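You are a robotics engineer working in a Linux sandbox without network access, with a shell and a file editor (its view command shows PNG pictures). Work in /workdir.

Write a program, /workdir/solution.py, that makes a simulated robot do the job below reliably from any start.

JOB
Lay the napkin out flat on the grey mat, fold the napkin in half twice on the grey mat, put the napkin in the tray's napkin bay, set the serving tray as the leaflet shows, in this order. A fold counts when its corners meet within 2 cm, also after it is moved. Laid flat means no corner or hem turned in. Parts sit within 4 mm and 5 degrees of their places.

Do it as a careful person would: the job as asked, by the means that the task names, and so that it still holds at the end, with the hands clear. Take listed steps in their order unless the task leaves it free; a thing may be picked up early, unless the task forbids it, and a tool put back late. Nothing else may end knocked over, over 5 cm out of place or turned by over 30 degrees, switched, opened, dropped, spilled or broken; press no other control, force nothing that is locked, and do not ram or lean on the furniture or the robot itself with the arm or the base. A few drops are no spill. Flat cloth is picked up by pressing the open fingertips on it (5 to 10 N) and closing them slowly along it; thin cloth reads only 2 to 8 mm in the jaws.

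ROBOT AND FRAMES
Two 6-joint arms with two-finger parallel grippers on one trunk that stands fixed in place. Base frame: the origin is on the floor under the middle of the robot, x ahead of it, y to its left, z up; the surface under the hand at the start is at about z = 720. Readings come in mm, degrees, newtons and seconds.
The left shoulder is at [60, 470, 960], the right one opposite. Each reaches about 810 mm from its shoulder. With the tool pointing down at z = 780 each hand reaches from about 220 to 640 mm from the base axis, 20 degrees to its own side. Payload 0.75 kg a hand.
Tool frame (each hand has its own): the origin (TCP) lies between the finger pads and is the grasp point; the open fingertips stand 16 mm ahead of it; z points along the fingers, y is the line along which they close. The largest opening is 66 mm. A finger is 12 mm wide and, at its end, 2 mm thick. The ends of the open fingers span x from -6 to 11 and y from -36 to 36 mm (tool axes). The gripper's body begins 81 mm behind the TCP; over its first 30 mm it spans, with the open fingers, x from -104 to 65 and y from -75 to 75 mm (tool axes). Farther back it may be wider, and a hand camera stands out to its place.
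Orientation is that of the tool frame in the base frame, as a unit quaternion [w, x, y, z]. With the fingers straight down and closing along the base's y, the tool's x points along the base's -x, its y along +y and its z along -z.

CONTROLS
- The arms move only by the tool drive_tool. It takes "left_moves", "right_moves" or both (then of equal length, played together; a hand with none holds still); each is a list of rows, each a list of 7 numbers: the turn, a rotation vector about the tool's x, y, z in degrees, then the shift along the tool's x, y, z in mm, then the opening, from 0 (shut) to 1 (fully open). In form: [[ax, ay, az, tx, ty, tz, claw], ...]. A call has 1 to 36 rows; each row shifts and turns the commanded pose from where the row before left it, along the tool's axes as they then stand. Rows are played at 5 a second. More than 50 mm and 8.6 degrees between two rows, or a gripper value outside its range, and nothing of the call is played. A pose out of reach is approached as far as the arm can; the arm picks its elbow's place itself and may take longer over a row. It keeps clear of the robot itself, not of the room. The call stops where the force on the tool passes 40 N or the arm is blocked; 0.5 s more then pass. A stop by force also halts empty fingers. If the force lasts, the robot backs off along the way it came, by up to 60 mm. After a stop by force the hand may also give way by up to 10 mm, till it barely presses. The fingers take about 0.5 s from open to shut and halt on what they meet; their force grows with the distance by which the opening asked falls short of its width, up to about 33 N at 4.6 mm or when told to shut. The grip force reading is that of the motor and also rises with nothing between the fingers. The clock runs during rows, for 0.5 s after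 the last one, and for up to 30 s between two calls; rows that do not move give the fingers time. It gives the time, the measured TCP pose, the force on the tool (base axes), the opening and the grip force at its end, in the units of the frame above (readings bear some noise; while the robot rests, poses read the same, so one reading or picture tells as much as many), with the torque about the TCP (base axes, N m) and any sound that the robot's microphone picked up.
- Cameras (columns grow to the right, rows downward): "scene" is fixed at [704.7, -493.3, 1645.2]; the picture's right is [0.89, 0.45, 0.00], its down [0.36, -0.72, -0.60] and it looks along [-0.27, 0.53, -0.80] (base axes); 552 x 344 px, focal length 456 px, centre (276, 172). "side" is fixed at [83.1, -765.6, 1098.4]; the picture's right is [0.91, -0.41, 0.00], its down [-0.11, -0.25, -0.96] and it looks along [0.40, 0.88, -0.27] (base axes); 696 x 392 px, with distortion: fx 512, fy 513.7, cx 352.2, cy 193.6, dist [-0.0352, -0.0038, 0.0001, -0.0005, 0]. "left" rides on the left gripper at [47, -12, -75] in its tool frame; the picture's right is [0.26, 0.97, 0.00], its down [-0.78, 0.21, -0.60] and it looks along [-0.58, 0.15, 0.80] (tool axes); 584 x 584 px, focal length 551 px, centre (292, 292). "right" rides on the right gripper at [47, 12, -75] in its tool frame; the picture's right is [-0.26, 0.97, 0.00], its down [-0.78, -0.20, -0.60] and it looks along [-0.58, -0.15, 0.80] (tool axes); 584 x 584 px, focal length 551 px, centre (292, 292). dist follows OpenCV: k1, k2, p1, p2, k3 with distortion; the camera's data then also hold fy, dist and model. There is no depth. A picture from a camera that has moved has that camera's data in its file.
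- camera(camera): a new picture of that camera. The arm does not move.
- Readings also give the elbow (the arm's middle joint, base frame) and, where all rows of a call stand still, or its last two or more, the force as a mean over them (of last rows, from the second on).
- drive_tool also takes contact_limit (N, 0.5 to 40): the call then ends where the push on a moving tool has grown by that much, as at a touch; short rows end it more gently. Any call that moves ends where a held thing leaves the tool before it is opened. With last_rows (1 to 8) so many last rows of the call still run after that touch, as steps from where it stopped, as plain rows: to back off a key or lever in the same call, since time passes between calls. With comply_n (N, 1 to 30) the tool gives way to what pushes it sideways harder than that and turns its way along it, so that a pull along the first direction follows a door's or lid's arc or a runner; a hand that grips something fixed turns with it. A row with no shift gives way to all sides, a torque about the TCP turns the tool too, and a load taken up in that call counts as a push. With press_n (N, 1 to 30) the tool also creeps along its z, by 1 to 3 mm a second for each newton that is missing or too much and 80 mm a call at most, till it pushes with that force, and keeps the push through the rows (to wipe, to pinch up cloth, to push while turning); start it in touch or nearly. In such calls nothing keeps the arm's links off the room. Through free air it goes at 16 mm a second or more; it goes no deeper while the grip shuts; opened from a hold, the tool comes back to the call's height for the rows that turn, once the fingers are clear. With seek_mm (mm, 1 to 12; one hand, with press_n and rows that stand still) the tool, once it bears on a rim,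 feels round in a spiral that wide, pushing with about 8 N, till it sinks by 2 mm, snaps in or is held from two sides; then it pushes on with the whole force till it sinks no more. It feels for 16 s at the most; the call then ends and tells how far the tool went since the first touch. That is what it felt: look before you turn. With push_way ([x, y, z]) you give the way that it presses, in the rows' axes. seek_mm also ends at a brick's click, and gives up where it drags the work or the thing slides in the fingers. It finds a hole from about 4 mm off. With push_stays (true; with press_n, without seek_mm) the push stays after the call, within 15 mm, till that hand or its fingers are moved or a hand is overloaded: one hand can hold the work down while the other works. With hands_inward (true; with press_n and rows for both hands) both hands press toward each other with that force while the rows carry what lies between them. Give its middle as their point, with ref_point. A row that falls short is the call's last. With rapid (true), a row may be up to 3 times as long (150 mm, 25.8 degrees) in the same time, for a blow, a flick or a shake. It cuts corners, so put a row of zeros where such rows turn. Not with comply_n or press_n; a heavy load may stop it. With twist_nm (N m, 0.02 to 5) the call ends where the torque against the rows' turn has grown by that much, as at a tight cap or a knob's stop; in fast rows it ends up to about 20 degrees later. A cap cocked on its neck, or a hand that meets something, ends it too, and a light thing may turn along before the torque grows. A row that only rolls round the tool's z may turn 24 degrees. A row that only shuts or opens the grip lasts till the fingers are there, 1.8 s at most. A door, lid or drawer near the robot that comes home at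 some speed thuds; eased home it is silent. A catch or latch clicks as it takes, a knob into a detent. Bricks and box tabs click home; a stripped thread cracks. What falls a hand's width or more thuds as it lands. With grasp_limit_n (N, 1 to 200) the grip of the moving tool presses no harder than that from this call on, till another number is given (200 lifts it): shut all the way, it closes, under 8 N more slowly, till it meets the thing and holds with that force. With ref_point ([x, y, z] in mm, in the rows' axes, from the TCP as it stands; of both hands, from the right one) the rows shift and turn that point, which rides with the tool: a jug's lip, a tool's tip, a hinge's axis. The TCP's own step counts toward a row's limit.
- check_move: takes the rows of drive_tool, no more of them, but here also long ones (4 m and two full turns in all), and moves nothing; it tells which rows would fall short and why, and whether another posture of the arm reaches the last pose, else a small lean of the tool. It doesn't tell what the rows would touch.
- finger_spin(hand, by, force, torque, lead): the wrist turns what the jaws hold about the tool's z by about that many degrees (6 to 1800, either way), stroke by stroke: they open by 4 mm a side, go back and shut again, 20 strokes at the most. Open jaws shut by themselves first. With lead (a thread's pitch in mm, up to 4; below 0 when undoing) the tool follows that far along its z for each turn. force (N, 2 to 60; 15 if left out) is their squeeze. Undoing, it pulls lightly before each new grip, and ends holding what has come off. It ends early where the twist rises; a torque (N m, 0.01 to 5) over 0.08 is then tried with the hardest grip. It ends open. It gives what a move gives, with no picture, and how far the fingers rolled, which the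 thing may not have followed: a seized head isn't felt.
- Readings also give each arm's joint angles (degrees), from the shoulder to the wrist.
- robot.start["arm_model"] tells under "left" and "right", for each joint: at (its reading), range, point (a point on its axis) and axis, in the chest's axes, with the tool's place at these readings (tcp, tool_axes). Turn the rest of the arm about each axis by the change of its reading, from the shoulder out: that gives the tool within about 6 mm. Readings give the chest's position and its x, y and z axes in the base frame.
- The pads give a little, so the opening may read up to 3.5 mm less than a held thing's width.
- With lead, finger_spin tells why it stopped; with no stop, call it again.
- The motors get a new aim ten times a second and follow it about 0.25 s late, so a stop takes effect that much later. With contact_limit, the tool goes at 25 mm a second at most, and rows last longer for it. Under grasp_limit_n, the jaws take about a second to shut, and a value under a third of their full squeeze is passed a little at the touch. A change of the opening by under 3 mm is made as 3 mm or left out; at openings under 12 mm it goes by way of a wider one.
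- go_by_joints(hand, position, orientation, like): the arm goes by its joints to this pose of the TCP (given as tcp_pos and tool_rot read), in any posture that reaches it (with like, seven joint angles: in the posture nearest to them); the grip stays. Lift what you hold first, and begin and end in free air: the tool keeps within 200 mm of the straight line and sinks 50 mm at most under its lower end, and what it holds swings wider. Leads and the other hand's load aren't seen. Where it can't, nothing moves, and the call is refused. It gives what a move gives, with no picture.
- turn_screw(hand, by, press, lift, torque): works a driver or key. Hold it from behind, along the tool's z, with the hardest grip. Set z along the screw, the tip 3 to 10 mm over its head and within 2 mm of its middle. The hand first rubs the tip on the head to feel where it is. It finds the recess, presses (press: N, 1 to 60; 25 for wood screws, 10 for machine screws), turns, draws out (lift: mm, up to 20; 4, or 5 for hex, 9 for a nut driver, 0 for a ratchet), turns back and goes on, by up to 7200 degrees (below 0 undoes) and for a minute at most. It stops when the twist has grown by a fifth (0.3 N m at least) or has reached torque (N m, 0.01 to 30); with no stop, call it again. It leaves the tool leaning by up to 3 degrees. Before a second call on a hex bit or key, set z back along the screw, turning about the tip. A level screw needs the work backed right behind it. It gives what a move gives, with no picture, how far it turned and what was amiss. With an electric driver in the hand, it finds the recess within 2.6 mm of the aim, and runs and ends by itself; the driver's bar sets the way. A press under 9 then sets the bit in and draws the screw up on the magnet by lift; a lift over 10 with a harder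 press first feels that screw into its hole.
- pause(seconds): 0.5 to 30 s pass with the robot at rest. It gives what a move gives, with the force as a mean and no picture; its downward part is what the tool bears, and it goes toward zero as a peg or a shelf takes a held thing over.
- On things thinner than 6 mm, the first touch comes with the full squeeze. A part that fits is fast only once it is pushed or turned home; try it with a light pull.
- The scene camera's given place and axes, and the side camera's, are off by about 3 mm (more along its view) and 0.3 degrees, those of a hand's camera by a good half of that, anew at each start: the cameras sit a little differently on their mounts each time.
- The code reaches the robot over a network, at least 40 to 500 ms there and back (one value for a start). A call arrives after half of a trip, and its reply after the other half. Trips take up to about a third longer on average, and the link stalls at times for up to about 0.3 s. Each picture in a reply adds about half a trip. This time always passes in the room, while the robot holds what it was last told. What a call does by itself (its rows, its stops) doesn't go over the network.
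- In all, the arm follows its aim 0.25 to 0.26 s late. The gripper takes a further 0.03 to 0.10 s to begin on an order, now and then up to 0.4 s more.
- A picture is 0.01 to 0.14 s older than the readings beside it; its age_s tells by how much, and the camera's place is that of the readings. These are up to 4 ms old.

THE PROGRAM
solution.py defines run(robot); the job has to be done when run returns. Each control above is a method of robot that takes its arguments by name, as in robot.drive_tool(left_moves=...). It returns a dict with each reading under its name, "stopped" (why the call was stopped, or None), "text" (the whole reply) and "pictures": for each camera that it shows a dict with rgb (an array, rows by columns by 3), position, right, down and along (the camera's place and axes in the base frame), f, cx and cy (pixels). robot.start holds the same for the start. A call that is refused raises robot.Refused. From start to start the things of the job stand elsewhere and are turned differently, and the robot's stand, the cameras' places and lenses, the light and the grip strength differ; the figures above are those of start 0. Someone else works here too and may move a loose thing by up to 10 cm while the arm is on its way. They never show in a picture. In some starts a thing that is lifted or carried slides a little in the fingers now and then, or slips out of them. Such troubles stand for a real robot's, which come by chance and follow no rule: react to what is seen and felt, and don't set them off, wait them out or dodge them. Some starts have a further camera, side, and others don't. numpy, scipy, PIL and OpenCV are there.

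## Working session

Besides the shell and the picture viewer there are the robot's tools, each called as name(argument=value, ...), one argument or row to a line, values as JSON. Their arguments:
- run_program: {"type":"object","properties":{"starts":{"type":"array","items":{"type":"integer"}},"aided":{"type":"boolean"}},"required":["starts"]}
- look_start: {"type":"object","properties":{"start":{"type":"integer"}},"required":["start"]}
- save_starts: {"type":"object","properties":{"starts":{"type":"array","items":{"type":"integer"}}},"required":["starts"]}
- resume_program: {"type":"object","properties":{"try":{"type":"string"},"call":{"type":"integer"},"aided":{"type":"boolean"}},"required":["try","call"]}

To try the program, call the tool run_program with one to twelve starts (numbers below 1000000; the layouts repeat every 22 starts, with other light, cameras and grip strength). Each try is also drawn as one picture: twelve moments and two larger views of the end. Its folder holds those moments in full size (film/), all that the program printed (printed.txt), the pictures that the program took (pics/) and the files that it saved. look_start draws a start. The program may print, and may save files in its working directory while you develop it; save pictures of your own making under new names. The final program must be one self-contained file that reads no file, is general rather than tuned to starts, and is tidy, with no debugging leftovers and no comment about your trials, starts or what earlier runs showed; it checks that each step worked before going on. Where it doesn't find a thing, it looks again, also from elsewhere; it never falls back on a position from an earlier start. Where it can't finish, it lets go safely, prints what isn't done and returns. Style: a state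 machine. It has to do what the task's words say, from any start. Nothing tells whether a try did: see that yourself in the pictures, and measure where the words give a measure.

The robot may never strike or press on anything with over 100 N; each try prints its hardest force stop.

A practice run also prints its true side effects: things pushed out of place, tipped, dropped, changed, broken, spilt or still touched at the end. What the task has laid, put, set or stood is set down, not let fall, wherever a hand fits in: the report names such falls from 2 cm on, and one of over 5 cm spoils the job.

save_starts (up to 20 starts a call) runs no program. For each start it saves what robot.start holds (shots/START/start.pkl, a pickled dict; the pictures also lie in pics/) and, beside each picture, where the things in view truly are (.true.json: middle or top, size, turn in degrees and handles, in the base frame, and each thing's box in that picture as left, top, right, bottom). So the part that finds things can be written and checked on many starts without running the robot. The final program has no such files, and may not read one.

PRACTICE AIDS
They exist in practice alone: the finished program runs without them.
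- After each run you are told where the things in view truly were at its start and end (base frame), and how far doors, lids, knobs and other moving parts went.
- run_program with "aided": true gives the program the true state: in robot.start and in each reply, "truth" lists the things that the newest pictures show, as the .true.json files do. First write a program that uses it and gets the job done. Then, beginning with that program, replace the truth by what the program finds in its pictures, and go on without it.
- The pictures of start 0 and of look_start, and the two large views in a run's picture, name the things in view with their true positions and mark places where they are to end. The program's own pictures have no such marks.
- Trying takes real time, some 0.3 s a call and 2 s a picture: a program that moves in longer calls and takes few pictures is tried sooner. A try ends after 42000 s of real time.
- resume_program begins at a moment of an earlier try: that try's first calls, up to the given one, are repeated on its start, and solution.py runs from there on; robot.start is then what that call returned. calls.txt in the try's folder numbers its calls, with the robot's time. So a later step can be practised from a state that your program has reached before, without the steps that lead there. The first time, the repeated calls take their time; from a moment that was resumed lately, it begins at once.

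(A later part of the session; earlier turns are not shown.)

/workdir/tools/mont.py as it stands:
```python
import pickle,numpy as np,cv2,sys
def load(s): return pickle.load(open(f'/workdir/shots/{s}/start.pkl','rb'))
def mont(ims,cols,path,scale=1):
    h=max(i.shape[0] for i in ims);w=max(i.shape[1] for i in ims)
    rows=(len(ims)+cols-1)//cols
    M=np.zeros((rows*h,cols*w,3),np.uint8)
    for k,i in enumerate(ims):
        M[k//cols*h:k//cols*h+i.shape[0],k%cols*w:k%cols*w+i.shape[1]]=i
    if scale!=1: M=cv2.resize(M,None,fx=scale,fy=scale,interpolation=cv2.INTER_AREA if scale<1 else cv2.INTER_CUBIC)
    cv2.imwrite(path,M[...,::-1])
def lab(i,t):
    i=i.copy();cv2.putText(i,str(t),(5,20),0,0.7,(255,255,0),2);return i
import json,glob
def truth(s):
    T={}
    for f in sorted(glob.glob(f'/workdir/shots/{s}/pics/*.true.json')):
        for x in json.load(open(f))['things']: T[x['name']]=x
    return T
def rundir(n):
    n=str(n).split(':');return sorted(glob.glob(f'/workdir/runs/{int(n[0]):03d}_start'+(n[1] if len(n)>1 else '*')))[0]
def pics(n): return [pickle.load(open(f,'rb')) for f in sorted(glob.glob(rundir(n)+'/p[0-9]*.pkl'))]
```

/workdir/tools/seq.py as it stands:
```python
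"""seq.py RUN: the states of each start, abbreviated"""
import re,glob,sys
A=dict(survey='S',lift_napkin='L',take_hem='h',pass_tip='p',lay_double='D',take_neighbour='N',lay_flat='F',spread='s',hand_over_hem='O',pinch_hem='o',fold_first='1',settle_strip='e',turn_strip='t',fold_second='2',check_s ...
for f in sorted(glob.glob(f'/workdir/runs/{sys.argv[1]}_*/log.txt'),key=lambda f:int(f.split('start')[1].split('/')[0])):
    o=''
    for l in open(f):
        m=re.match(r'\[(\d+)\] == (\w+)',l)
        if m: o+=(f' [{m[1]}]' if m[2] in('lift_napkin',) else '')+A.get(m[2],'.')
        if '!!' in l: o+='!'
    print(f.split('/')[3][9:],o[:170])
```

```bash
cd /workdir; cat src/d_cloth_sight.py src/h_job.py src/z_dev.py dev/main.py
```

```text
# ------------------------------------------------------- seeing the napkin

NAPKIN = 372.0      # length of a hem
CHECK = NAPKIN / 12.5   # period of its pattern


def redness(rgb):
    r, g, b = np.moveaxis(rgb / (rgb.sum(-1, keepdims=True) + 40), -1, 0)
    return r - g - 1.6 * np.abs(g - b - 0.004) - np.maximum(g - b - 0.025, 0)


def checks(red):
    """The red checks of the napkin and the pink ones that adjoin them."""
    pink = cv2.morphologyEx((red > 0.028).astype(np.uint8), cv2.MORPH_OPEN, disc(3))
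    strong = cv2.morphologyEx((red > 0.085).astype(np.uint8), cv2.MORPH_OPEN, disc(3))
    _, labels = cv2.connectedComponents(pink)
    return np.isin(labels, np.unique(labels[(strong > 0) & (pink > 0)])).astype(np.uint8)


def outline_in(view, distance):
    """Where a picture shows the napkin (1), something else (0) or nothing that can be told (-1)."""
    per_mm = view.focal[0] / distance
    mask = cv2.morphologyEx(checks(redness(balanced(view))), cv2.MORPH_CLOSE, disc(24 * per_mm))
    mask = cv2.dilate(mask, disc(6 * per_mm)).astype(np.int8)
    mask[view.free() == 0] = -1
    return mask


def sample(image, pixels, outside):
    u = np.round(pixels).astype(int)
    inside = (u >= 0).all(-1) & (u < image.shape[1::-1]).all(-1)
    return np.where(inside, image[np.where(inside, u[..., 1], 0), np.where(inside, u[..., 0], 0)], outside)


def stripe_border(view, spot, way):
    """The spot, moved that way or back onto the nearest border between two stripes."""
    steps, rows = np.arange(-44.0, 45.0), np.arange(-30.0, 31.0, 2)[:, None]
    red = view.shows(redness(balanced(view)), spot + rows[..., None] * np.cross(way, UP) + steps[:, None] * way)
    weights = np.isfinite(red) * np.cos(steps / 90 * np.pi) ** 2 * np.cos(rows / 64 * np.pi) + 1e-9
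    red = np.clip(np.nan_to_num(red), 0, 0.25)
    wave = ((red - np.average(red, 1, weights, keepdims=True)) * weights).sum(0) @ np.exp(-2j * np.pi / CHECK * steps)
    return spot + way * wrap(CHECK * (0.25 - np.angle(wave) / (2 * np.pi)), CHECK / 2)


def arch_mouth(view, spot, way):
    """The shadow under an arch in a hem that runs across that way, close by the spot."""
    points = spot + np.arange(-26.0, 17.0)[:, None, None] * way + np.arange(-28.0, 29.0)[:, None] * np.cross(way, UP)
    light = cv2.GaussianBlur(np.nan_to_num(view.shows(view.rgb[..., 0], points), nan=255), (0, 0), 3)
    log('   mouth', points.reshape(-1, 3)[light.argmin()] - spot, round(light.min() / np.median(light[0]), 2))  #D
    if light.min() > 0.8 * np.median(light[0]):
        raise Trouble("the hem did not rise")
    return points.reshape(-1, 3)[light.argmin()]


def relief(views, points):
    """How high over a grid of points the views agree best on the pattern."""
    images, heights, misfits = [np.log(balanced(view) + 20) for view in views], np.arange(-4.0, 40), []
    with warnings.catch_warnings(action="ignore"):
        for height in heights:
            layers = np.array([view.shows(image, points + height * UP) for view, image in zip(views, images)])
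            layers -= np.nanmean(layers + 0 * layers.sum(0), (1, 2), keepdims=True)
            misfits.append(cv2.GaussianBlur(np.fmin(np.sqrt(np.nanvar(layers, 0, ddof=1).sum(-1)), 0.3), (0, 0), 2))
    return ndimage.median_filter(heights[np.argmin(misfits, 0)], 5)


class Hanging:
    """The lower end of the hanging napkin, carved out by its outlines in several views."""

    def __init__(self, views, grip):
        self.views = views
        self.masks = [outline_in(view, norm(view.eye[:2] - grip[:2])) for view in views]
        span = np.arange(-170, 171, 4.0)
        grid = np.stack(np.meshgrid(grip[0] + span, grip[1] + span, np.arange(max(grip[2] - 600, TABLE + 40), grip[2] - 80, 4.0),
                                    indexing="ij"), -1)
        votes = np.array([sample(mask, view.project(grid), -1) for view, mask in zip(views, self.masks)])
        labels, count = ndimage.label((votes != 0).all(0) & ((votes > 0).sum(0) >= 2), np.ones((3, 3, 3)))
        if not count:
            raise Trouble("the napkin is not seen hanging from the hand")
        sizes = np.bincount(labels.ravel())[1:]
        self.tip = self.lowest(grid[np.isin(labels, 1 + np.flatnonzero(sizes > 0.05 * sizes.max()))])
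        # Seen edge-on, the very tip is too thin to show, so one view may miss it.
        self.tip = self.lowest(grid[(norm(grid - self.tip) < 38) & ((votes > 0).sum(0) >= 2)])
        self.sure = all(sample(mask, view.project(self.tip - 12 * UP), -1) >= 0 for view, mask in zip(views, self.masks))

    @staticmethod
    def lowest(points):
        points = points[points[:, 2] < points[:, 2].min() + 3]
        return points[np.argmin(norm(points - np.median(points, 0)))] + UP

    def section(self, height):
        """The middle of the napkin that far above its tip, and the way from there to one of its hems."""
        middle = self.tip
        for level in np.linspace(0, height, int(height / 6) + 1)[1:]:
            middle = at(middle, self.tip[2] + level)
            acrosses, middles, halves = [], [], []
            steps = np.arange(-level * 1.5 - 15, level * 1.5 + 15)
            for view, mask in zip(self.views, self.masks):
                across = unit(np.cross(UP, middle - view.eye))
                runs, count = ndimage.label(sample(mask, view.project(middle + steps[:, None] * across), -1) > 0)
                if count:
                    run = steps[runs == runs[runs > 0][np.argmin(np.abs(steps[runs > 0]))]]
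                    acrosses.append(across[:2])
                    middles.append(run.mean())
                    halves.append(max(np.ptp(run) / 2 - 3, 0))
            if len(acrosses) < 2:
                raise Trouble("the napkin's tip is not seen clearly")
            middle = middle + at(np.linalg.lstsq(acrosses, middles, rcond=None)[0], 0)
        ways = np.array([heading(a) for a in range(0, 180, 3)])
        shares = np.abs(ways[:, :2] @ np.transpose(acrosses))
        lengths = np.minimum(shares @ halves / (shares ** 2).sum(1), 1.1 * height)
        best = np.argmin(norm(shares * lengths[:, None] - halves))
        return middle, ways[best] * lengths[best]


class Lying:
    """The outline and pattern of the napkin where it lies, from views above it."""

    def __init__(self, views, level=TABLE + 1):
        self.level, points = level, plan(level)
        images = [balanced(view) for view in views]
        self.red = mosaic(views, map(redness, images), points)
        pink, strong = (cv2.morphologyEx((self.red > least).astype(np.uint8), cv2.MORPH_OPEN, disc(3))
                        for least in (0.026, 0.085))
        pink &= cv2.dilate(strong, disc(44 / CELL))
        labels, _ = ndimage.label(cv2.morphologyEx(pink, cv2.MORPH_CLOSE, disc(34 / CELL)))
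        sizes = np.bincount(labels.ravel(), minlength=2)[1:] * CELL ** 2
        if sizes.max() < 0.04 * NAPKIN ** 2:
            raise Trouble("the napkin is not seen")
        self.mask = self.with_white_checks(labels == 1 + sizes.argmax(), mosaic(views, [rgb.min(-1) for rgb in images], points))
        self.share = self.mask.sum() * CELL ** 2 / NAPKIN ** 2
        self.points = points[self.mask]
        self.outline = points[self.mask & ~ndimage.binary_erosion(self.mask)]
        self.hidden = points[self.mask & ndimage.binary_dilation(np.isnan(self.red), iterations=3)]
        middle, size, yaw = cv2.minAreaRect(self.outline[:, :2].astype(np.float32))
        self.frame = Frame(middle, wrap(yaw, 90), np.array(size if abs(wrap(yaw, 180)) < 45 else size[::-1]) + CELL)

    @staticmethod
    def with_white_checks(mask, light):
        """Add the light patches on the border of the coloured checks, unless they reach far out as the table does."""
        gap = ndimage.distance_transform_edt(~mask) * CELL
        ring = (gap > 14) & (gap < 30) & np.isfinite(light)
        total, weight = (cv2.GaussianBlur(np.where(ring, layer, 0).astype(np.float32), (0, 0), 10 / CELL) for layer in (light, 1))
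        patches, _ = ndimage.label((gap > 0) & (light * weight > 1.3 * total))
        mask = mask | ~np.isin(patches, [0, *np.unique(patches[gap > 20])])
        labels, _ = ndimage.label(cv2.morphologyEx(mask.astype(np.uint8), cv2.MORPH_OPEN, disc(3)))
        return ndimage.binary_fill_holes(labels == 1 + np.bincount(labels.ravel())[1:].argmax())

    def depth(self, spots):
        """How far inside the outline the spots lie."""
        cells = np.moveaxis(np.asarray(spots)[..., :2] - PLAN_CORNER, -1, 0) / CELL
        return ndimage.map_coordinates(ndimage.distance_transform_edt(self.mask) * CELL, cells.reshape(2, -1), order=1)

    def stripes(self, spot, yaws, reach=36.0):
        """Strength and phase, as complex numbers, of the stripes that cross each yaw round a spot."""
        offsets, red = self.points - at(spot, self.level), np.nan_to_num(np.clip(self.red[self.mask], 0, 0.25))
        near = norm(offsets) < reach
        weights = np.cos(norm(offsets[near]) / reach * np.pi / 2)
        red = (red[near] - np.average(red[near], weights=weights)) * weights / weights.sum()
        return np.exp(-2j * np.pi / CHECK * np.array([heading(yaw) for yaw in yaws]) @ offsets[near].T) @ red

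    def corner(self, outward):
        """The corner that points about that way: its place, the ways of its hems and how much is cut off it."""
        point = self.outline[np.argmax(self.outline @ heading(outward))]
        near = self.points[norm(self.points - point) < 50]
        inward = bearing(near.mean(0) - point)
        yaws = inward - 45 + np.arange(-30.0, 31.0)
        strength = np.abs(self.stripes(near.mean(0), yaws)) + np.abs(self.stripes(near.mean(0), yaws + 90))
        hems = np.array([heading(yaws[strength.argmax()] + angle) for angle in (0, 90)])
        place = at((np.min(near @ hems.T, 0) - CELL / 2) @ hems, self.level)
        return place, hems, norm(self.outline - place).min()

    def corners(self):
        return np.array([self.corner(self.frame.yaw + angle)[0] for angle in (-135, -45, 45, 135)])

    def align(self, yaw):
        """Take the side that is nearest to that yaw for the frame's x axis."""
        quarters = round((yaw - self.frame.yaw) / 90)
        self.frame = Frame(self.frame.middle, self.frame.yaw + 90 * quarters, np.roll(self.frame.size, quarters))
        return self.frame


# ------------------------------------------------------------------ the job

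# For each pair of survey pictures and each hand: place, lean and yaw.
SURVEY = [(((300, 330, 1080), -10, -30), ((230, -280, 1050), -5, 10)),
          (((250, 170, 1060), 0, 10), ((330, -330, 1020), -15, 60)),
          (((430, 330, 980), -15, -95), ((260, -170, 940), 5, -20)),
          (((330, 110, 940), 15, -40), ((470, -330, 960), 0, 110)),
          (((300, 420, 1150), -15, -5), ((300, -40, 1030), 5, 20)),
          (((480, 380, 1200), -25, 100), ((380, -60, 930), 25, 70)),
          (((400, 30, 960), 20, 0), ((300, -400, 1000), 0, 30)),
          (((480, 120, 1000), 10, -130), ((380, -330, 900), 15, 40))]

# Where the job goes on after a trouble in each state.
FALLBACK = dict(survey="survey", lift_napkin="lift_napkin", pass_tip="take_hem", take_hem="take_hem",
                lay_double="take_hem", take_neighbour="lift_napkin", lay_flat="take_hem", spread="lift_napkin",
                hand_over_hem="spread", pinch_hem="spread", fold_first="spread", settle_strip="lift_napkin", turn_strip="lift_napkin",
                fold_second="lift_napkin", check_square="lift_napkin", stow="check_square", check_bay="lift_napkin",
                find_parts="find_parts", choose_way="find_parts", aim_at_seat="find_parts", take_part="find_parts",
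                carry_part="put_back", seat_part="put_back", stand_part="find_parts", put_back="find_parts",
                check_part="find_parts", press_cap="find_parts", check_tray="find_parts")


class Job(NapkinSteps, TraySteps):
    """The state machine."""

    def __init__(self, body):
        self.body, self.left, self.right = body, body.left, body.right
        self.tray = self.mat = self.napkin_place = None
        self.napkin_yaw = 0.0
        self.troubles, self.fallback = 0, "survey"
        self.missed, self.wanted = np.zeros(3), None
        self.parts = all_parts()

    @property
    def bay(self):
        return Frame(self.tray.place(-40, 0), self.tray.yaw, (232, 250))

    def survey(self):
        """Look at the table from many sides, calibrate the arms by it and find the tray and the mat."""
        body, views = self.body, []
        for left, right in SURVEY:
            body.go_both([self.left.aim(*left, JAW)], [self.right.aim(*right, JAW)], speed=240)
            views += [body.view(arm) for arm in body.arms]
        miss, rays = calibrate(body.arms, views)
        if miss > 0.6 or min(rays) < 100:
            raise Trouble("the hands' pictures do not fit together")
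        self.tray, self.mat = find_tray(views), find_mat(views)
        self.napkin_place = Lying(views, TABLE + 25).frame.middle
        return "lift_napkin"

    def free_hands(self, keeper=None):
        """Set down what the hands hold, but for the keeper, and raise them."""
        body = self.body
        for arm in body.arms:
            if arm is keeper:
                continue
            if arm.holds and not keeper:
                out = at(arm.place - arm.shoulder, 0)
                spot = arm.shoulder + unit(out) * min(norm(out), 730)
                if arm.place[2] > TABLE + 250:
                    spot = arm.within_reach(420, 700 if arm is self.right else 400)
                body.go(arm, (at(spot, min(arm.place[2], TABLE + 110)), None, None), speed=130)
            body.grip(arm, JAW, 2)
            body.go(arm, arm.aim(at(arm.place + [0, 60 * arm.side, 0], max(arm.place[2], TABLE + 200)), 40))

    def recover(self):
        """Make ready for the state that follows a trouble."""
        holder = next((arm for arm in self.body.arms if arm.holds), None)
        if self.fallback == "put_back" and self.part.is_in(self.move[0]):
            return self.fallback
        if self.fallback in ("find_parts", "put_back"):
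            for arm in self.body.arms:
                if arm.opening == 0:
                    self.body.grip(arm, min(arm.width + 14, JAW), 2)
            return "find_parts"
        if self.fallback == "take_hem" and holder:
            self.free_hands(holder)
            self.body.go(holder, holder.aim(at(holder.place, max(holder.place[2], TABLE + 300)), 70))
            return self.fallback
        self.free_hands()
        return "lift_napkin" if self.fallback == "take_hem" else self.fallback

    def run(self, state="survey"):
        while state and self.troubles <= O('troubles', 2):
            _D.state = state; _D.tag = ''; save_state(self, state); log(f'== {state} t={_D.now} real={time.time() - _D.t0:.0f}')  #D
            if state == O('until', None) and _D.calls > _D.begun: return  #D
            try:
                state = getattr(self, state)()
            except Trouble as trouble:
                print(f"{state}: {trouble}")
                log('!!', state, trouble)  #D
                self.troubles += 1
                self.fallback, state = FALLBACK.get(state, self.fallback), "recover"


# ==== development only ====
import pickle, time, os, io, json, traceback
np.set_printoptions(suppress=True, precision=1, linewidth=220)
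class _D: n = 0; truth = {}; t0 = time.time(); now = 0; last = None; tag = ''; calls = 0; variant = 0; opt = {}; state = ''
class _Spy:
    def __init__(s, robot):
        s._r = robot; s.start = robot.start; s.Refused = robot.Refused; _D.last = robot.start; _D.t0 = time.time()
        for t in robot.start.get('truth') or []: _D.truth[t['name']] = t
    def __getattr__(s, name):
        f = getattr(s._r, name)
        def call(**kw):
            if time.time() - _D.t0 > O('real', 2400): raise SystemError('out of real time')
            _D.calls += 1; r = f(**kw)
            for t in r.get('truth') or []: _D.truth[t['name']] = t
            if 'time' in r: _D.now = r['time']; _D.last = r
            open('text.txt','a').write(f'--- {_D.calls} {name} {[(k,len(v) if isinstance(v,list) else v) for k,v in kw.items()]}\n'+r.get('text','')+'\n')
            for k in r:
                if 'out of reach' in k: log('   SHORT', k[:10], r[k])
            if r.get('stopped'): log('   STOP', name, r['stopped'][:110])
            if name == 'camera':
                p = dict(r['pictures'][kw['camera']])
                p.update(cam=kw['camera'], tag=_D.tag, state=_D.state, truth=r.get('truth'), calls=_D.calls, cal={a.name: (a.offsets, a.mount) for a in _D.body.arms},
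                         read={k: v for k, v in _D.last.items() if k not in ('pictures', 'text', 'truth', 'arm_model')})
                pickle.dump(p, open(f'p{_D.n:03d}.pkl', 'wb')); _D.n += 1
            return r
        return call
def log(*a):
    with open('log.txt', 'a') as f: print(f'[{_D.calls}]', *a, file=f)
def dev_body(robot):
    if 'arm_model' not in robot.start: robot.start['arm_model'] = pickle.load(open('/workdir/shots/0/start.pkl', 'rb'))['arm_model']
    _D.body = Body(_Spy(robot)); return _D.body
def show(arm, tag=''):
    p = arm.place; lean, yaw, side = arm.stance(*arm.pose); yaw += arm.azimuth(p)
    log(tag, arm.name, p, f'lean {lean:.1f} side {side:.1f} yaw {yaw:.1f} w {arm.width}', 'F', arm.force)
def pic(b, cam, tag=''):
    _D.tag = tag; v = b.view(cam); _D.tag = ''; return v
def corners(): return np.array(_D.truth['napkin']['own_corners'], float)
def gaps():
    c = corners(); return [int(norm(c[i] - c[j])) for i, j in ((0, 1), (1, 2), (2, 3), (3, 0), (0, 2), (1, 3))]
def nap(tag='', look=True):
    if not _D.truth: return
    if look and O('side', 0): pic(_D.body, 'side', tag + '_s')
    if look: pic(_D.body, 'scene', tag)
    t = _D.truth.get('napkin')
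    if t: log(tag, 'NAP', corners().astype(int).tolist(), 'open', t['lies_open'], 'top', t['top_z'], 'gaps', gaps())
def rel(tag, way):
    if not _D.truth: return
    c = corners(); c = (c - c.mean(0)) @ np.array([np.cross(way, UP), way, UP]).T
    log('   rel', tag, '(crease,way,up)', np.round(c).astype(int).tolist())
def off(part, foot):
    t = _D.truth.get(part.name)
    return '' if t is None or foot is None else foot - np.array(t['centre']) + part.height / 2 * UP
def seat_error(part):
    t, tray = _D.truth.get(part.name), _D.truth.get('serving tray')
    if t is None: return ''
    if part.is_cap: base = np.array(_D.truth[part.seat.name]['centre']) + part.seat.height / 2 * UP
    else: base = Frame(tray['centre'], tray['yaw'] + 90, (1, 1)).place(WELLS_X, part.seat, TRAY_TOP)
    return 'TRUE', np.array(t['centre']) - part.height / 2 * UP - base, 'tilt', t['tilt'], tray['centre'][:2]
def start_no(): return int(os.getcwd().split('start')[-1].split('_')[0])
class _P(pickle.Pickler):
    def persistent_id(s, o):
        if isinstance(o, Arm): return ('arm', o.name)
        if isinstance(o, Body): return ('body',)
        if globals().get(type(o).__name__) is type(o) and type(o).__module__ == Arm.__module__: return ('obj', type(o).__name__, o.__dict__)
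class _U(pickle.Unpickler):
    def persistent_load(s, k):
        if k[0] == 'arm': return getattr(_D.body, k[1])
        if k[0] == 'body': return _D.body
        o = object.__new__(globals()[k[1]]); o.__dict__.update(k[2]); return o
def save_state(job, name):
    arms = [(a.offsets, a.mount, a.command, a.opening, a.lag, a.slack) for a in _D.body.arms]
    _P(open(f's{_D.calls:04d}_{name}.pkl', 'wb')).dump((name, _D.calls, arms, {k: v for k, v in job.__dict__.items()}, _D.truth))
def fix_shapes(job):
    new = all_parts()
    for a, b in zip(new, job.parts): a.foot, a.seated, a.tried = b.foot, b.seated, getattr(b, 'tried', False)
    if getattr(job, 'part', None): job.part = next(p for p in new if p.name == job.part.name)
    job.parts = new
def load_state(job, path):
    name, _D.calls, arms, d, truth = _U(open(path, 'rb')).load(); job.__dict__.update(d); fix_shapes(job); _D.truth = {**truth, **_D.truth}
    for a, v in zip(_D.body.arms, arms): a.offsets, a.mount, a.command, a.opening, a.lag, a.slack = (*v, np.zeros(6))[:6]
    return name
def order():
    """options of this run; resumed runs take theirs in turn from the queue"""
    plan = json.load(open('/workdir/plan.json')); opt = dict(plan.get('all', {}))
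    if _D.first['time'] > 1:
        for n, o in enumerate(plan['queue']):
            if o['start'] != start_no(): continue
            try: os.mkdir(f'/workdir/var/{n}'); opt.update(o); break
            except FileExistsError: pass
        else: raise SystemError('no order')
    return opt
def O(key, default): return _D.opt.get(key, default)
def hangs(job, tag='hang'):
    if not _D.truth: return
    nap(tag); c = corners(); a = unit(at(job.left.tips - job.right.tips, 0))
    log('      along/across/down', np.round((c - job.left.tips) @ np.array([a, np.cross(a, UP), -UP]).T).astype(int).tolist())
def peek(job, frame):
    c = frame.place(frame.size[0] / 2 - 10, 10 - frame.size[1] / 2); left = job.left
    try:
        job.body.go(left, left.overlooking(c, 190), speed=230); pic(job.body, left, 'close!')
        for a, e in ((0, 35), (20, 35), (40, 35), (20, 45), (50, 45)):
            stop = left.sighting(c + 200 * (heading(frame.yaw + a) * np.cos(np.radians(e)) + UP * np.sin(np.radians(e))), c)
            if stop and stop[0][2] > TABLE + 35: job.body.go(left, (stop[0] + 60 * UP, stop[1], JAW), stop, speed=230); pic(job.body, left, 'low!'); job.body.go(left, (stop[0] + 90 * UP, None, JAW)); break
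    except Trouble as t: log('   peek', t)
def order():
    """options of this run; resumed runs take theirs in turn from the queue"""
    plan = json.load(open('/workdir/plan.json')); opt = dict(plan.get('all', {}))
    if _D.first['time'] > 1:
        for n, o in enumerate(plan['queue']):
            if o['start'] != start_no(): continue
            try: os.mkdir(f'/workdir/var/{n}'); opt.update(o); break
            except FileExistsError: pass
        else: raise SystemError('no order')
    return opt
def O(key, default): return _D.opt.get(key, default)
def run(robot):
    _D.first = dict(robot.start); _D.opt = order(); job = Job(dev_body(robot)); state = 'survey'
    if 'state' in _D.opt: state = load_state(job, _D.opt['state']); state = O('begin', state); job.troubles = 0
    _D.begun = _D.calls; log('options', _D.opt)
    try: job.run(state)
    except Exception: log(traceback.format_exc()); print(traceback.format_exc()[-40:])
    log(f'== end t={_D.now} real={time.time() - _D.t0:.0f}')
```

```bash
cd /workdir; cat dev/x_b2.py; cat src/c_plan.py; cat mk.sh
```

```text
def _scoop(self, arm, edge, yaw, before, depth, pitch=50, gape=40):
    way = heading(yaw + 90); R = facing(yaw, 0, pitch)
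    half = (way * np.cos(np.radians(pitch)) + UP * np.sin(np.radians(pitch))) * gape / 2
    p = edge + half - R[:, 2] * TIP
    self.go(arm, (p - way * before + 55 * UP, R, gape), (p - way * before + 24 * UP, R, gape), speed=160)
    self.trace(arm, [(p - way * before + rise * UP, R) for rise in (18, 14)])
    self.trace(arm, [(p - way * (before - 2) + rise * UP, R) for rise in (8, 3, 1)]); log('   toe', arm.place - p)
    pic(self, arm, 'grip!')
    self.trace(arm, [(p + way * s, R) for s in np.linspace(-before, depth, 6)[1:]]); log('   toe', arm.place - p)
    pic(self, arm, 'grip!')
    self.grip(arm, 0, 4); log('   pinch w', arm.width, arm.tips - edge)
Body.scoop = _scoop
def _b2(self):
    body, left, corners = self.body, self.left, self.strip.corners()
    near, far = corners[:2].mean(0), corners[2:].mean(0)
    way = unit(far - near); yaw = bearing(way) - 90; side = heading(yaw)
    self.origin, self.way = (near + far) / 2 - side * 93, way
    rel('start', way); near = near + side * O('v', 52); far = far + side * O('v', 52)
    spot = near + way * O('d', 26); R = left.standing(spot, yaw + 90)
    spot = body.touch(left, spot, R, JAW, 3); w = O('w', 34)
    body.bear(left, [(spot, R, width) for width in [JAW, *np.linspace(JAW, w, 8)]], O('n', 12))
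    body.bear(left, [(spot + UP * rise, R, w) for rise in (6, 12, 12)], 0)
    body.go(left, (left.place + 55 * UP - way * 25 + side * 12, R, JAW)); mouth = arch_mouth(pic(body, left, 'arch!'), at(near + side * 8, TABLE), way) + side * 2.5
    self.level = spot[2]
    far = far + side * ((mouth - near) @ side); near = mouth
    body.scoop(left, at(near, spot[2] + O('up', 1.5)), yaw, 10, O('in', 10))
    L = norm(far - near)
    def stops(*keys): return [left.poised(at(near + way * run, TABLE + height), facing(yaw, 0, -pitch)) for run, height, pitch in keys]
    for keys in O('keys', [[(75, 75, -20), (190, O('h', 175), 0)], [(250, 135, 15)], [(314, 68, 35)]]): body.go(left, *stops(*keys), speed=O('speed', 100)); nap('top'); log('   tips', left.tips - near)
    body.go(left, *stops((L - O('short', 18), 18, 42)), speed=100); rel('laid', way)
    body.let_go(left, way * 25)
    nap('free'); rel('end', way)
    return 'b3'
def _b3(self):
    body, left, way = self.body, self.left, self.way
    views = stereo(self, self.origin + way * 93 + heading(bearing(way) - 90) * 93)
    napkin = Lying(views, TABLE + 5); frame = napkin.align(bearing(way)); log('   frame', frame.middle, frame.size, frame.yaw)
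    yaw = frame.yaw - 90; way = heading(frame.yaw); side = heading(yaw); origin = frame.corners[3]
    def pt(u, v, h): return at(origin + way * u + side * v, TABLE + h)
    us, vs = np.arange(0, 130.0, 2), np.arange(0, 190.0, 2)
    H = relief(views, origin + vs[:, None, None] * side + us[:, None] * way)
    rise = H - np.minimum.accumulate(np.where(us > 24, H, 99), 1)
    has = rise[:, us < 110].max(1) > 7; k = 45
    while k < 84 and has[k]: k += 1
    k -= 13; crest = np.argmax(rise[k, us < 110]); j = np.flatnonzero(rise[k, :crest] < 0.5 * rise[k, crest])[-1]; base = H[k, crest] - rise[k, crest]
    log('   flap', us[j], vs[k], base, H[k, 10:55].astype(int).tolist())
    R = facing(yaw + 18, 0, O('p2', 6)); p = pt(us[j] + O('dep', 11), vs[k] - 3, base + O('up2', 3)) - R[:, 2] * TIP
    body.go(left, (p + 60 * UP, R, 44), (p + 26 * UP, R, 44), speed=160)
    body.trace(left, [(p + rise * UP, R) for rise in (20, 16)]); body.trace(left, [(p + rise * UP, R) for rise in (10, 5, 2, 0)]); log('   toe', left.place - p)
    pic(body, left, 'grip!'); body.grip(left, 0, 5); pic(body, left, 'grip!'); log('   pinch w', left.width)
    s = np.hypot(us[j] - 12, vs[k]) + 14
    def stops(*keys): return [left.poised(pt(u, v, h), facing(yaw + a, 0, pitch)) for u, v, h, a, pitch in keys]
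    body.go(left, *stops((88, 100, 60, 30, 0), (s - 45, 68, 85, 48, -8), (s - 15, 36, 58, 70, -28), (s, O('ve', 20), 16, 88, -42)), speed=100); nap('laid2')
    body.let_go(left, -side * 25)
    stereo(self, pt(93, 93, 0)); rel('end', way)
    return 'stow'
Job.b2 = _b2; Job.b3 = _b3
def stereo(self, c):
    left = self.left; out = heading(left.azimuth(c)); side = np.cross(UP, out); views = []
    for back, aside in ((60, -60), (160, 0), (60, 60)):
        for more in range(0, 200, 20):
            stop = left.sighting(c + 350 * UP - out * (back + more) + side * aside, c, bearing(out))
            if stop: break
        self.body.go(left, stop, speed=230); views.append(pic(self.body, left, 'stereo'))
    return views


# ------------------------------------------------------ the table from above

CELL = 2.0
PLAN_CORNER, PLAN_CELLS = np.array([130.0, -560.0]), (390, 740)
MAT_SIZE, TRAY_SIZE = np.array([540.0, 560.0]), np.array([330.0, 270.0])
TRAY_TOP, BAY_FLOOR = TABLE + 20, TABLE + 6


def plan(level):
    """A grid of points over the table: rows run along x, columns along y."""
    cells = np.moveaxis(np.indices(PLAN_CELLS), 0, -1)
    return np.dstack([PLAN_CORNER + cells * CELL, np.full(PLAN_CELLS, level)])


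def mosaic(views, images, points):
    """What most of the views show at the points."""
    with warnings.catch_warnings(action="ignore"):
        return np.nanmedian([view.shows(image, points) for view, image in zip(views, images)], 0)


def disc(size):
    size = max(int(size), 1) | 1
    return cv2.getStructuringElement(cv2.MORPH_ELLIPSE, (size, size))


def balanced(view):
    """The picture, smoothed a little and rid of its colour cast."""
    rgb = cv2.GaussianBlur(view.rgb.astype(np.float32), (0, 0), 0.9)
    pixels = rgb[view.free() > 0][::7]
    pixels = pixels[(pixels.max(1) < 245) & (pixels.min(1) > 45) & (pixels.min(1) > 0.72 * pixels.max(1))]
    cast = np.median(pixels / pixels.mean(1, keepdims=True), 0) if len(pixels) > 500 else 1.0
    return rgb / np.float32(cast)


class Frame:
    """A rectangle on the table."""

    def __init__(self, middle, yaw, size):
        self.middle, self.yaw, self.size = at(middle, TABLE), yaw, np.asarray(size)

    def place(self, x, y, z=TABLE):
        return at(self.middle + turn(0, 0, self.yaw) @ [x, y, 0], z)

    def own(self, points):
        return ((np.asarray(points) - self.middle) @ turn(0, 0, self.yaw))[..., :2]

    def margin(self, points):
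        """How far the points lie inside the rectangle."""
        return (self.size / 2 - np.abs(self.own(points))).min(-1)

    @property
    def corners(self):
        return np.array([self.place(*(self.size / 2 * signs)) for signs in ([-1, -1], [1, -1], [1, 1], [-1, 1])])

    @property
    def outline(self):
        return np.linspace(self.corners, np.roll(self.corners, 1, 0), 12).reshape(-1, 3)

    @classmethod
    def found(cls, evidence, size, yaws):
        """The rectangle of that size whose border has the most evidence inside and the least outside."""
        known = np.isfinite(evidence)
        evidence = np.where(known, evidence, np.mean(evidence[known])).astype(np.float32)
        reach = int(norm(size) / 2 / CELL) + 8
        offsets = np.dstack([*np.indices((2 * reach + 1,) * 2) - reach, np.zeros((2 * reach + 1,) * 2)]) * CELL
        fits = []
        for yaw in yaws:
            margin = cls(np.zeros(2), yaw, size).margin(offsets)
            ring = np.clip(margin / CELL, -1, 1) * (np.abs(margin) < 10)
            scores = cv2.filter2D(evidence, -1, (2 * ring / np.abs(ring).sum()).astype(np.float32))
            scores[:int(size.min() / 2 / CELL)] = 0
            cell = np.unravel_index(scores.argmax(), scores.shape)
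            fits.append((scores[cell], cls(PLAN_CORNER + CELL * np.array(cell), yaw, size)))
        return max(fits, key=lambda fit: fit[0])


def brownness(rgb):
    r, g, b = np.moveaxis(rgb, -1, 0)
    return np.clip((r - b - 2 * np.maximum(np.abs(g - (0.35 * r + 0.65 * b)) - 0.15 * (r - b), 0)) / (r + g + b + 20) / 0.13, 0, 1)


def find_tray(views):
    evidence = mosaic(views, [brownness(balanced(view)) for view in views], plan(TRAY_TOP - 4))
    _, tray = Frame.found(evidence, TRAY_SIZE, np.arange(-42, 43, 3))
    score, tray = Frame.found(evidence, TRAY_SIZE, tray.yaw + np.arange(-2, 2.1, 0.5))
    if score < 0.3:
        raise Trouble("the tray is not seen")
    return tray


def find_mat(views):
    evidence = mosaic(views, [-np.log(balanced(view).mean(2) + 30) for view in views], plan(TABLE))
    score, mat = Frame.found(evidence, MAT_SIZE, np.arange(-6, 7, 2))
    if score < 0.1:
        raise Trouble("the mat is not seen")
    return mat
cd /workdir; F=""; for n in "$@"; do F="$F dev/$n.py"; done; cat src/[a-y]_*.py src/z_dev.py $F > solution.py; python3 -m py_compile solution.py
```

```bash
cd /workdir; sed -n 296,362p src/a_core.py; python3 tools/seq.py 192 | cut -c1-900
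```

```text
    def overlooking(self, spot, height):
        """A stop from which the camera looks down at a spot, as steeply as the arm allows."""
        out = heading(self.azimuth(spot))
        ways = [(slant, share) for slant in range(0, 66, 3) for share in (1.0, 0.88, 0.76)]
        for slant, share in sorted(ways, key=lambda way: way[0] - 200 * way[1]):
            stop = self.sighting(spot + height * share * (turn(np.cross(out, UP) * slant) @ UP), spot, bearing(out))
            if stop:
                return stop
        raise Trouble(f"the {self.name} camera cannot look at {np.round(spot)}")

    def sighting(self, eye, target, yaw=None):
        """A stop that puts the hand's camera at eye, looking at target; None if it is out of reach."""
        mirror = np.array([1, self.side, 1])
        way = unit(np.asarray(target, float) - eye)
        yaw = bearing(way) if yaw is None else yaw
        tilt = np.degrees(np.arctan2(way @ heading(yaw), -way[2]))
        R = facing(yaw, tilt - 36)
        R = turn_between(R @ (CAMERA_SIGHT * mirror), way) @ R
        p = eye - R @ (CAMERA_PLACE * mirror)
        return (p, R, JAW) if self.reaches(p, R) else None


# ---------------------------------------------------------------- pictures

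FINGER_SHAPES = ([[0, 118], [135, 105], [132, 195], [0, 435]],
                 [[445, 245], [472, 192], [584, 255], [584, 584], [505, 584]])


class View:
    """A picture with its camera; a hand camera's place follows the arm's calibration."""

    def __init__(self, name, picture, arm=None):
        self.name, self.arm, self.rgb = name, arm, np.asarray(picture["rgb"])
        self.focal = np.array([picture["f"], picture.get("fy", picture["f"])])
        self.centre = np.array([picture["cx"], picture["cy"]])
        self.bulge = np.array(picture.get("dist", [0.0, 0.0]))[:2]
        u, _, v = np.linalg.svd(np.array([picture["right"], picture["down"], picture["along"]]).T)
        self.given = (np.array(picture["position"], float), u @ v)
        self.joints = arm.joints if arm else None
        self.width = arm.width if arm else None
        self.locate()

    def located(self, offsets, mount):
        p, R = self.given
        shift, change = self.arm.error(self.joints, offsets)
        return shift + change @ (p + R @ mount[3:]), change @ R @ turn(mount[:3])

    def locate(self):
        self.eye, self.axes = self.located(self.arm.offsets, self.arm.mount) if self.arm else self.given

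    def project(self, points):
        """Pixel indices of points; those behind the camera land far outside."""
        c = (np.asarray(points, float) - self.eye) @ self.axes
        x = np.where(c[..., 2:] > 1, c[..., :2] / np.maximum(c[..., 2:], 1), 50.0)
        r2 = np.minimum((x ** 2).sum(-1, keepdims=True), 1.5)
        return x * (1 + self.bulge[0] * r2 + self.bulge[1] * r2 ** 2) * self.focal + self.centre - 0.5

    def own_rays(self, pixels):
        x = seen = (np.asarray(pixels, float) + 0.5 - self.centre) / self.focal
        for _ in range(4):
            r2 = (x ** 2).sum(-1, keepdims=True)
            x = seen / (1 + self.bulge[0] * r2 + self.bulge[1] * r2 ** 2)
        return unit(np.concatenate([x, np.ones_like(x[..., :1])], -1))

    def on_level(self, pixels, z):
        rays = self.own_rays(pixels) @ self.axes.T
        return self.eye + rays * ((z - self.eye[2]) / np.minimum(rays[..., 2:], -1e-3))
0 S [24]LhDNFsOo1e! [227]LhDNFsOo1e.
1 S [24]LhDN! [62]LhphphDNFs! [233]LhDNFsOo1e.
2 S [24]LhDNFsOo1et! [221]LhDNFsOo1et2c [439]Lhp.
3 S [24]LhDNFsOo1et2c [271]LhphphDNFs! [381]Lh.
4 S [24]LhphphDNFsOo1et2c [315]L! [331]Lhphph.
5 S [24]LhDNFsOo!s! [183]LhphphDNFsOo1et2c [420]Lh.
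6 S [24]LhphphDNFs! [246]L! [268]LhDNFs! [415]L! [436]LhDN.
8 S [24]LhDN! [62]Lhphph!hDNFsOo1et2c [338]Lhp.
10 S [24]LhphphDNFsOo1!s! [204]LhDN! [246]L! [265]LhDNFsOo!.
12 S [24]LhDN! [63]L! [84]L! [102]LhDNFs! [239]L! [260]LhDNF!hp!hp!hp!hp!hp!hp!hp!hp!hp!hp!hp!hp!hp!hp!hp!hp!hp!hp!hp!hp!hp!h!h!h!h!.
17 S [24]LhDNFsOo1et2c [255]L! [272]Lhphp!hp!hp!hp!hp.
19 S [24]LhDNFsOo!s! [152]LhphphDNFs! [341]LhDNF.
```

```bash
cd /workdir; python3 tools/first.py 192 spread 220 300 7 -1; cat tools/first.py; cat tools/geo.py
```

```text
"""first.py RUN state N box cols: the first look of every visit of a state, in all starts"""
import sys,re,subprocess;sys.path.insert(0,'/workdir/tools')
from geo import *
import warnings;warnings.simplefilter('ignore')
S=lib();run,st,N,half,cols=sys.argv[1],sys.argv[2],int(sys.argv[3]),int(sys.argv[4]),int(sys.argv[5]);which=int(sys.argv[6]) if len(sys.argv)>6 else 0;ims=[]
for d in sorted(glob.glob(f'/workdir/runs/{run}_start*'),key=lambda d:int(d.split('start')[1])):
    s=d.split('start')[1];P=pics(f'{run}:{s}');marks=[(int(a),b) for a,b in re.findall(r'\[(\d+)\] == (\w+)',open(d+'/log.txt').read())]
    for (a,name),(b,nxt) in zip(marks,marks[1:]):
        if name!=st: continue
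        G=[]
        for p in P:
            if p['tag']=='down' and a<p['calls']<=b:
                if G and p['calls']-G[-1][-1]['calls']<4: G[-1].append(p)
                else: G.append([p])
        if not G: continue
        g=G[which];n=tr(g[-1],'napkin');c=n['centre'] if n else (450,350);box=(c[0]-half,c[0]+half,c[1]-half,c[1]+half);res=2*half/N
        X=np.stack([*np.meshgrid(box[1]-res*np.arange(N),box[3]-res*np.arange(N),indexing='ij'),np.full((N,N),721.)],-1);im=np.full((N,N,3),np.nan,np.float32)
        for p in g:
            v=mkview(S,p);im=np.where(np.isnan(im),v.shows(cv2.GaussianBlur(v.rgb,(0,0),1),X),im)
        im=grid(np.nan_to_num(im).astype(np.uint8),box[1],box[3],res,200)
        for j,q in enumerate(n['own_corners'] if n else []):
            u=(int((box[3]-q[1])/res),int((box[1]-q[0])/res));cv2.circle(im,u,3,(0,255,255),1);cv2.putText(im,str(j),(u[0]+4,u[1]),0,0.4,(0,255,255),1)
        cv2.putText(im,f"{s} [{a}] {'FAIL' if nxt=='recover' else ''} n{len(G)}",(3,N-6),0,0.5,(255,255,0),1);ims.append(im)
mont(ims,cols,'/workdir/view/m.png')
import sys;sys.path.insert(0,'/workdir/tools')
from mont import *
from scipy.spatial.transform import Rotation as Rot
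from scipy.optimize import least_squares
np.set_printoptions(suppress=True,precision=2,linewidth=200)
def camR(p):
    R=np.array([p['right'],p['down'],p['along']]).T
    u,_,vt=np.linalg.svd(R); return u@vt
def proj(p,X,R=None,C=None):
    R=camR(p) if R is None else R; C=p['position'] if C is None else C
    c=(np.atleast_2d(X)-C)@R
    x=c[:,:2]/c[:,2:]
    if 'dist' in p:
        k=p['dist'];r2=(x**2).sum(1,keepdims=True);x=x*(1+k[0]*r2+k[1]*r2**2)
    return x*[p['f'],p.get('fy',p['f'])]+[p['cx'],p['cy']]
def circ(c,r,n=40):
    a=np.linspace(0,2*np.pi,n);return np.c_[c[0]+r*np.cos(a),c[1]+r*np.sin(a),np.full(n,c[2])]
def trayT(t):
    a=np.radians(t['yaw']+90);R=np.array([[np.cos(a),-np.sin(a),0],[np.sin(a),np.cos(a),0],[0,0,1]])
    return lambda X:np.atleast_2d(X)@R.T+[t['centre'][0],t['centre'][1],0]
def draw(im,p,X,col=(0,255,255),R=None,C=None,s=1):
    R_=camR(p) if R is None else R; C_=p['position'] if C is None else C
    if (((X-C_)@R_)[:,2]<10).any(): return
    u=proj(p,X,R,C)
    cv2.polylines(im,[np.round((u*s-0.5)*16).astype(np.int32)],False,col,1,cv2.LINE_AA,4)
def overlay(p,T,R=None,C=None):
    im=p['rgb'].copy();f=trayT(T['serving tray'])
    rect=np.array([[-165,-135,740],[165,-135,740],[165,135,740],[-165,135,740],[-165,-135,740.]])
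    for i in range(4): draw(im,p,f(np.linspace(rect[i],rect[i+1],2)),R=R,C=C)
    for k,r,z in [('salt pot',22,766),('oregano pot',22,766),('pepper pot',22,766),('oil cruet',11,815),('blue lid',22,728),('green lid',22,728),('black lid',22,728),('yellow stopper',11.5,744)]:
        draw(im,p,circ([*T[k]['centre'][:2],z],r),R=R,C=C)
    return im
def ortho(p,x0,x1,y0,y1,z,res=1.0,f=None,R=None,C=None):
    xs=np.arange(x1,x0,-res);ys=np.arange(y1,y0,-res)
    X=np.stack([*np.meshgrid(xs,ys,indexing='ij'),np.full((len(xs),len(ys)),float(z))],-1).reshape(-1,3)
    if f: X=f(X)
    u=(proj(p,X,R,C)-0.5).reshape(len(xs),len(ys),2).astype(np.float32)
    return cv2.remap(p['rgb'],u[...,0],u[...,1],cv2.INTER_CUBIC)
def grid(im,x1,y1,res,step=50):
    im=im.copy()
    for x in np.arange(np.floor(x1/step)*step,x1-im.shape[0]*res,-step):
        r=int((x1-x)/res);cv2.line(im,(0,r),(12,r),(0,255,255),1);cv2.putText(im,str(int(x)),(14,r+4),0,0.4,(0,255,255),1)
    for y in np.arange(np.floor(y1/step)*step,y1-im.shape[1]*res,-step):
        r=int((y1-y)/res);cv2.line(im,(r,0),(r,12),(0,255,255),1);cv2.putText(im,str(int(y)),(r-10,24),0,0.4,(0,255,255),1)
    return im
import types
def lib():
    m=types.ModuleType('lib'); src=''.join(open(f).read() for f in sorted(glob.glob('/workdir/src/[a-y]_*.py')))
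    m.log=print; exec(compile(src,'lib','exec'),m.__dict__); return m
_model=load(0)['arm_model']
def mkview(S,p):
    arm=None
    if p['cam'] in('left','right'):
        st=dict(p['read']);st['arm_model']=_model
        arm=S.Arm(p['cam'],st)
        if 'cal' in p: arm.offsets,arm.mount=p['cal'][p['cam']]
    return S.View(p['cam'],p,arm)
def tr(p,name):
    for t in p['truth'] or []:
        if t['name']==name: return t
def marked(S,p):
    v=mkview(S,p);im=p['rgb'].copy();n=tr(p,'napkin')
    if n:
        for k,u in enumerate(v.project(np.array(n['own_corners']))):
            if abs(u).max()<3000:
                cv2.circle(im,tuple(int(x) for x in u),6,(0,255,255),1);cv2.putText(im,str(k),(int(u[0])+7,int(u[1])),0,0.5,(0,255,255),1)
    return im
def vortho(v,x0,x1,y0,y1,z=721,res=1.0):
    xs=np.arange(x1,x0,-res);ys=np.arange(y1,y0,-res)
    X=np.stack([*np.meshgrid(xs,ys,indexing='ij'),np.full((len(xs),len(ys)),float(z))],-1)
    u=v.project(X).astype(np.float32)
    return cv2.remap(v.rgb,u[...,0],u[...,1],cv2.INTER_CUBIC)
def topview(S,p,box=(250,750,0,600),res=1.0):
    im=grid(vortho(mkview(S,p),*box,721,res),box[1],box[3],res);n=tr(p,'napkin')
    if n:
        for k,c in enumerate(n['own_corners']):
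            u=(int((box[3]-c[1])/res),int((box[1]-c[0])/res));cv2.circle(im,u,4,(0,255,255),1);cv2.putText(im,str(k),(u[0]+5,u[1]),0,0.5,(0,255,255),1)
    return im
import re
def survey(S,s,run=101):
    P=pics(f'{run}:{s}'); txt=open(rundir(f'{run}:{s}')+'/printed.txt').read(); L=[l for l in txt.splitlines() if l.startswith('[')]
    cal={n:[np.array(json.loads(x)) for x in re.findall(r'\[.*?\]',l)] for n,l in zip(('left','right'),L)}
    T={}
    for p in P:
        p['cal']=cal
        for t in p['truth']: T[t['name']]=t
    return [mkview(S,p) for p in P if p['cam']!='scene'],T
```

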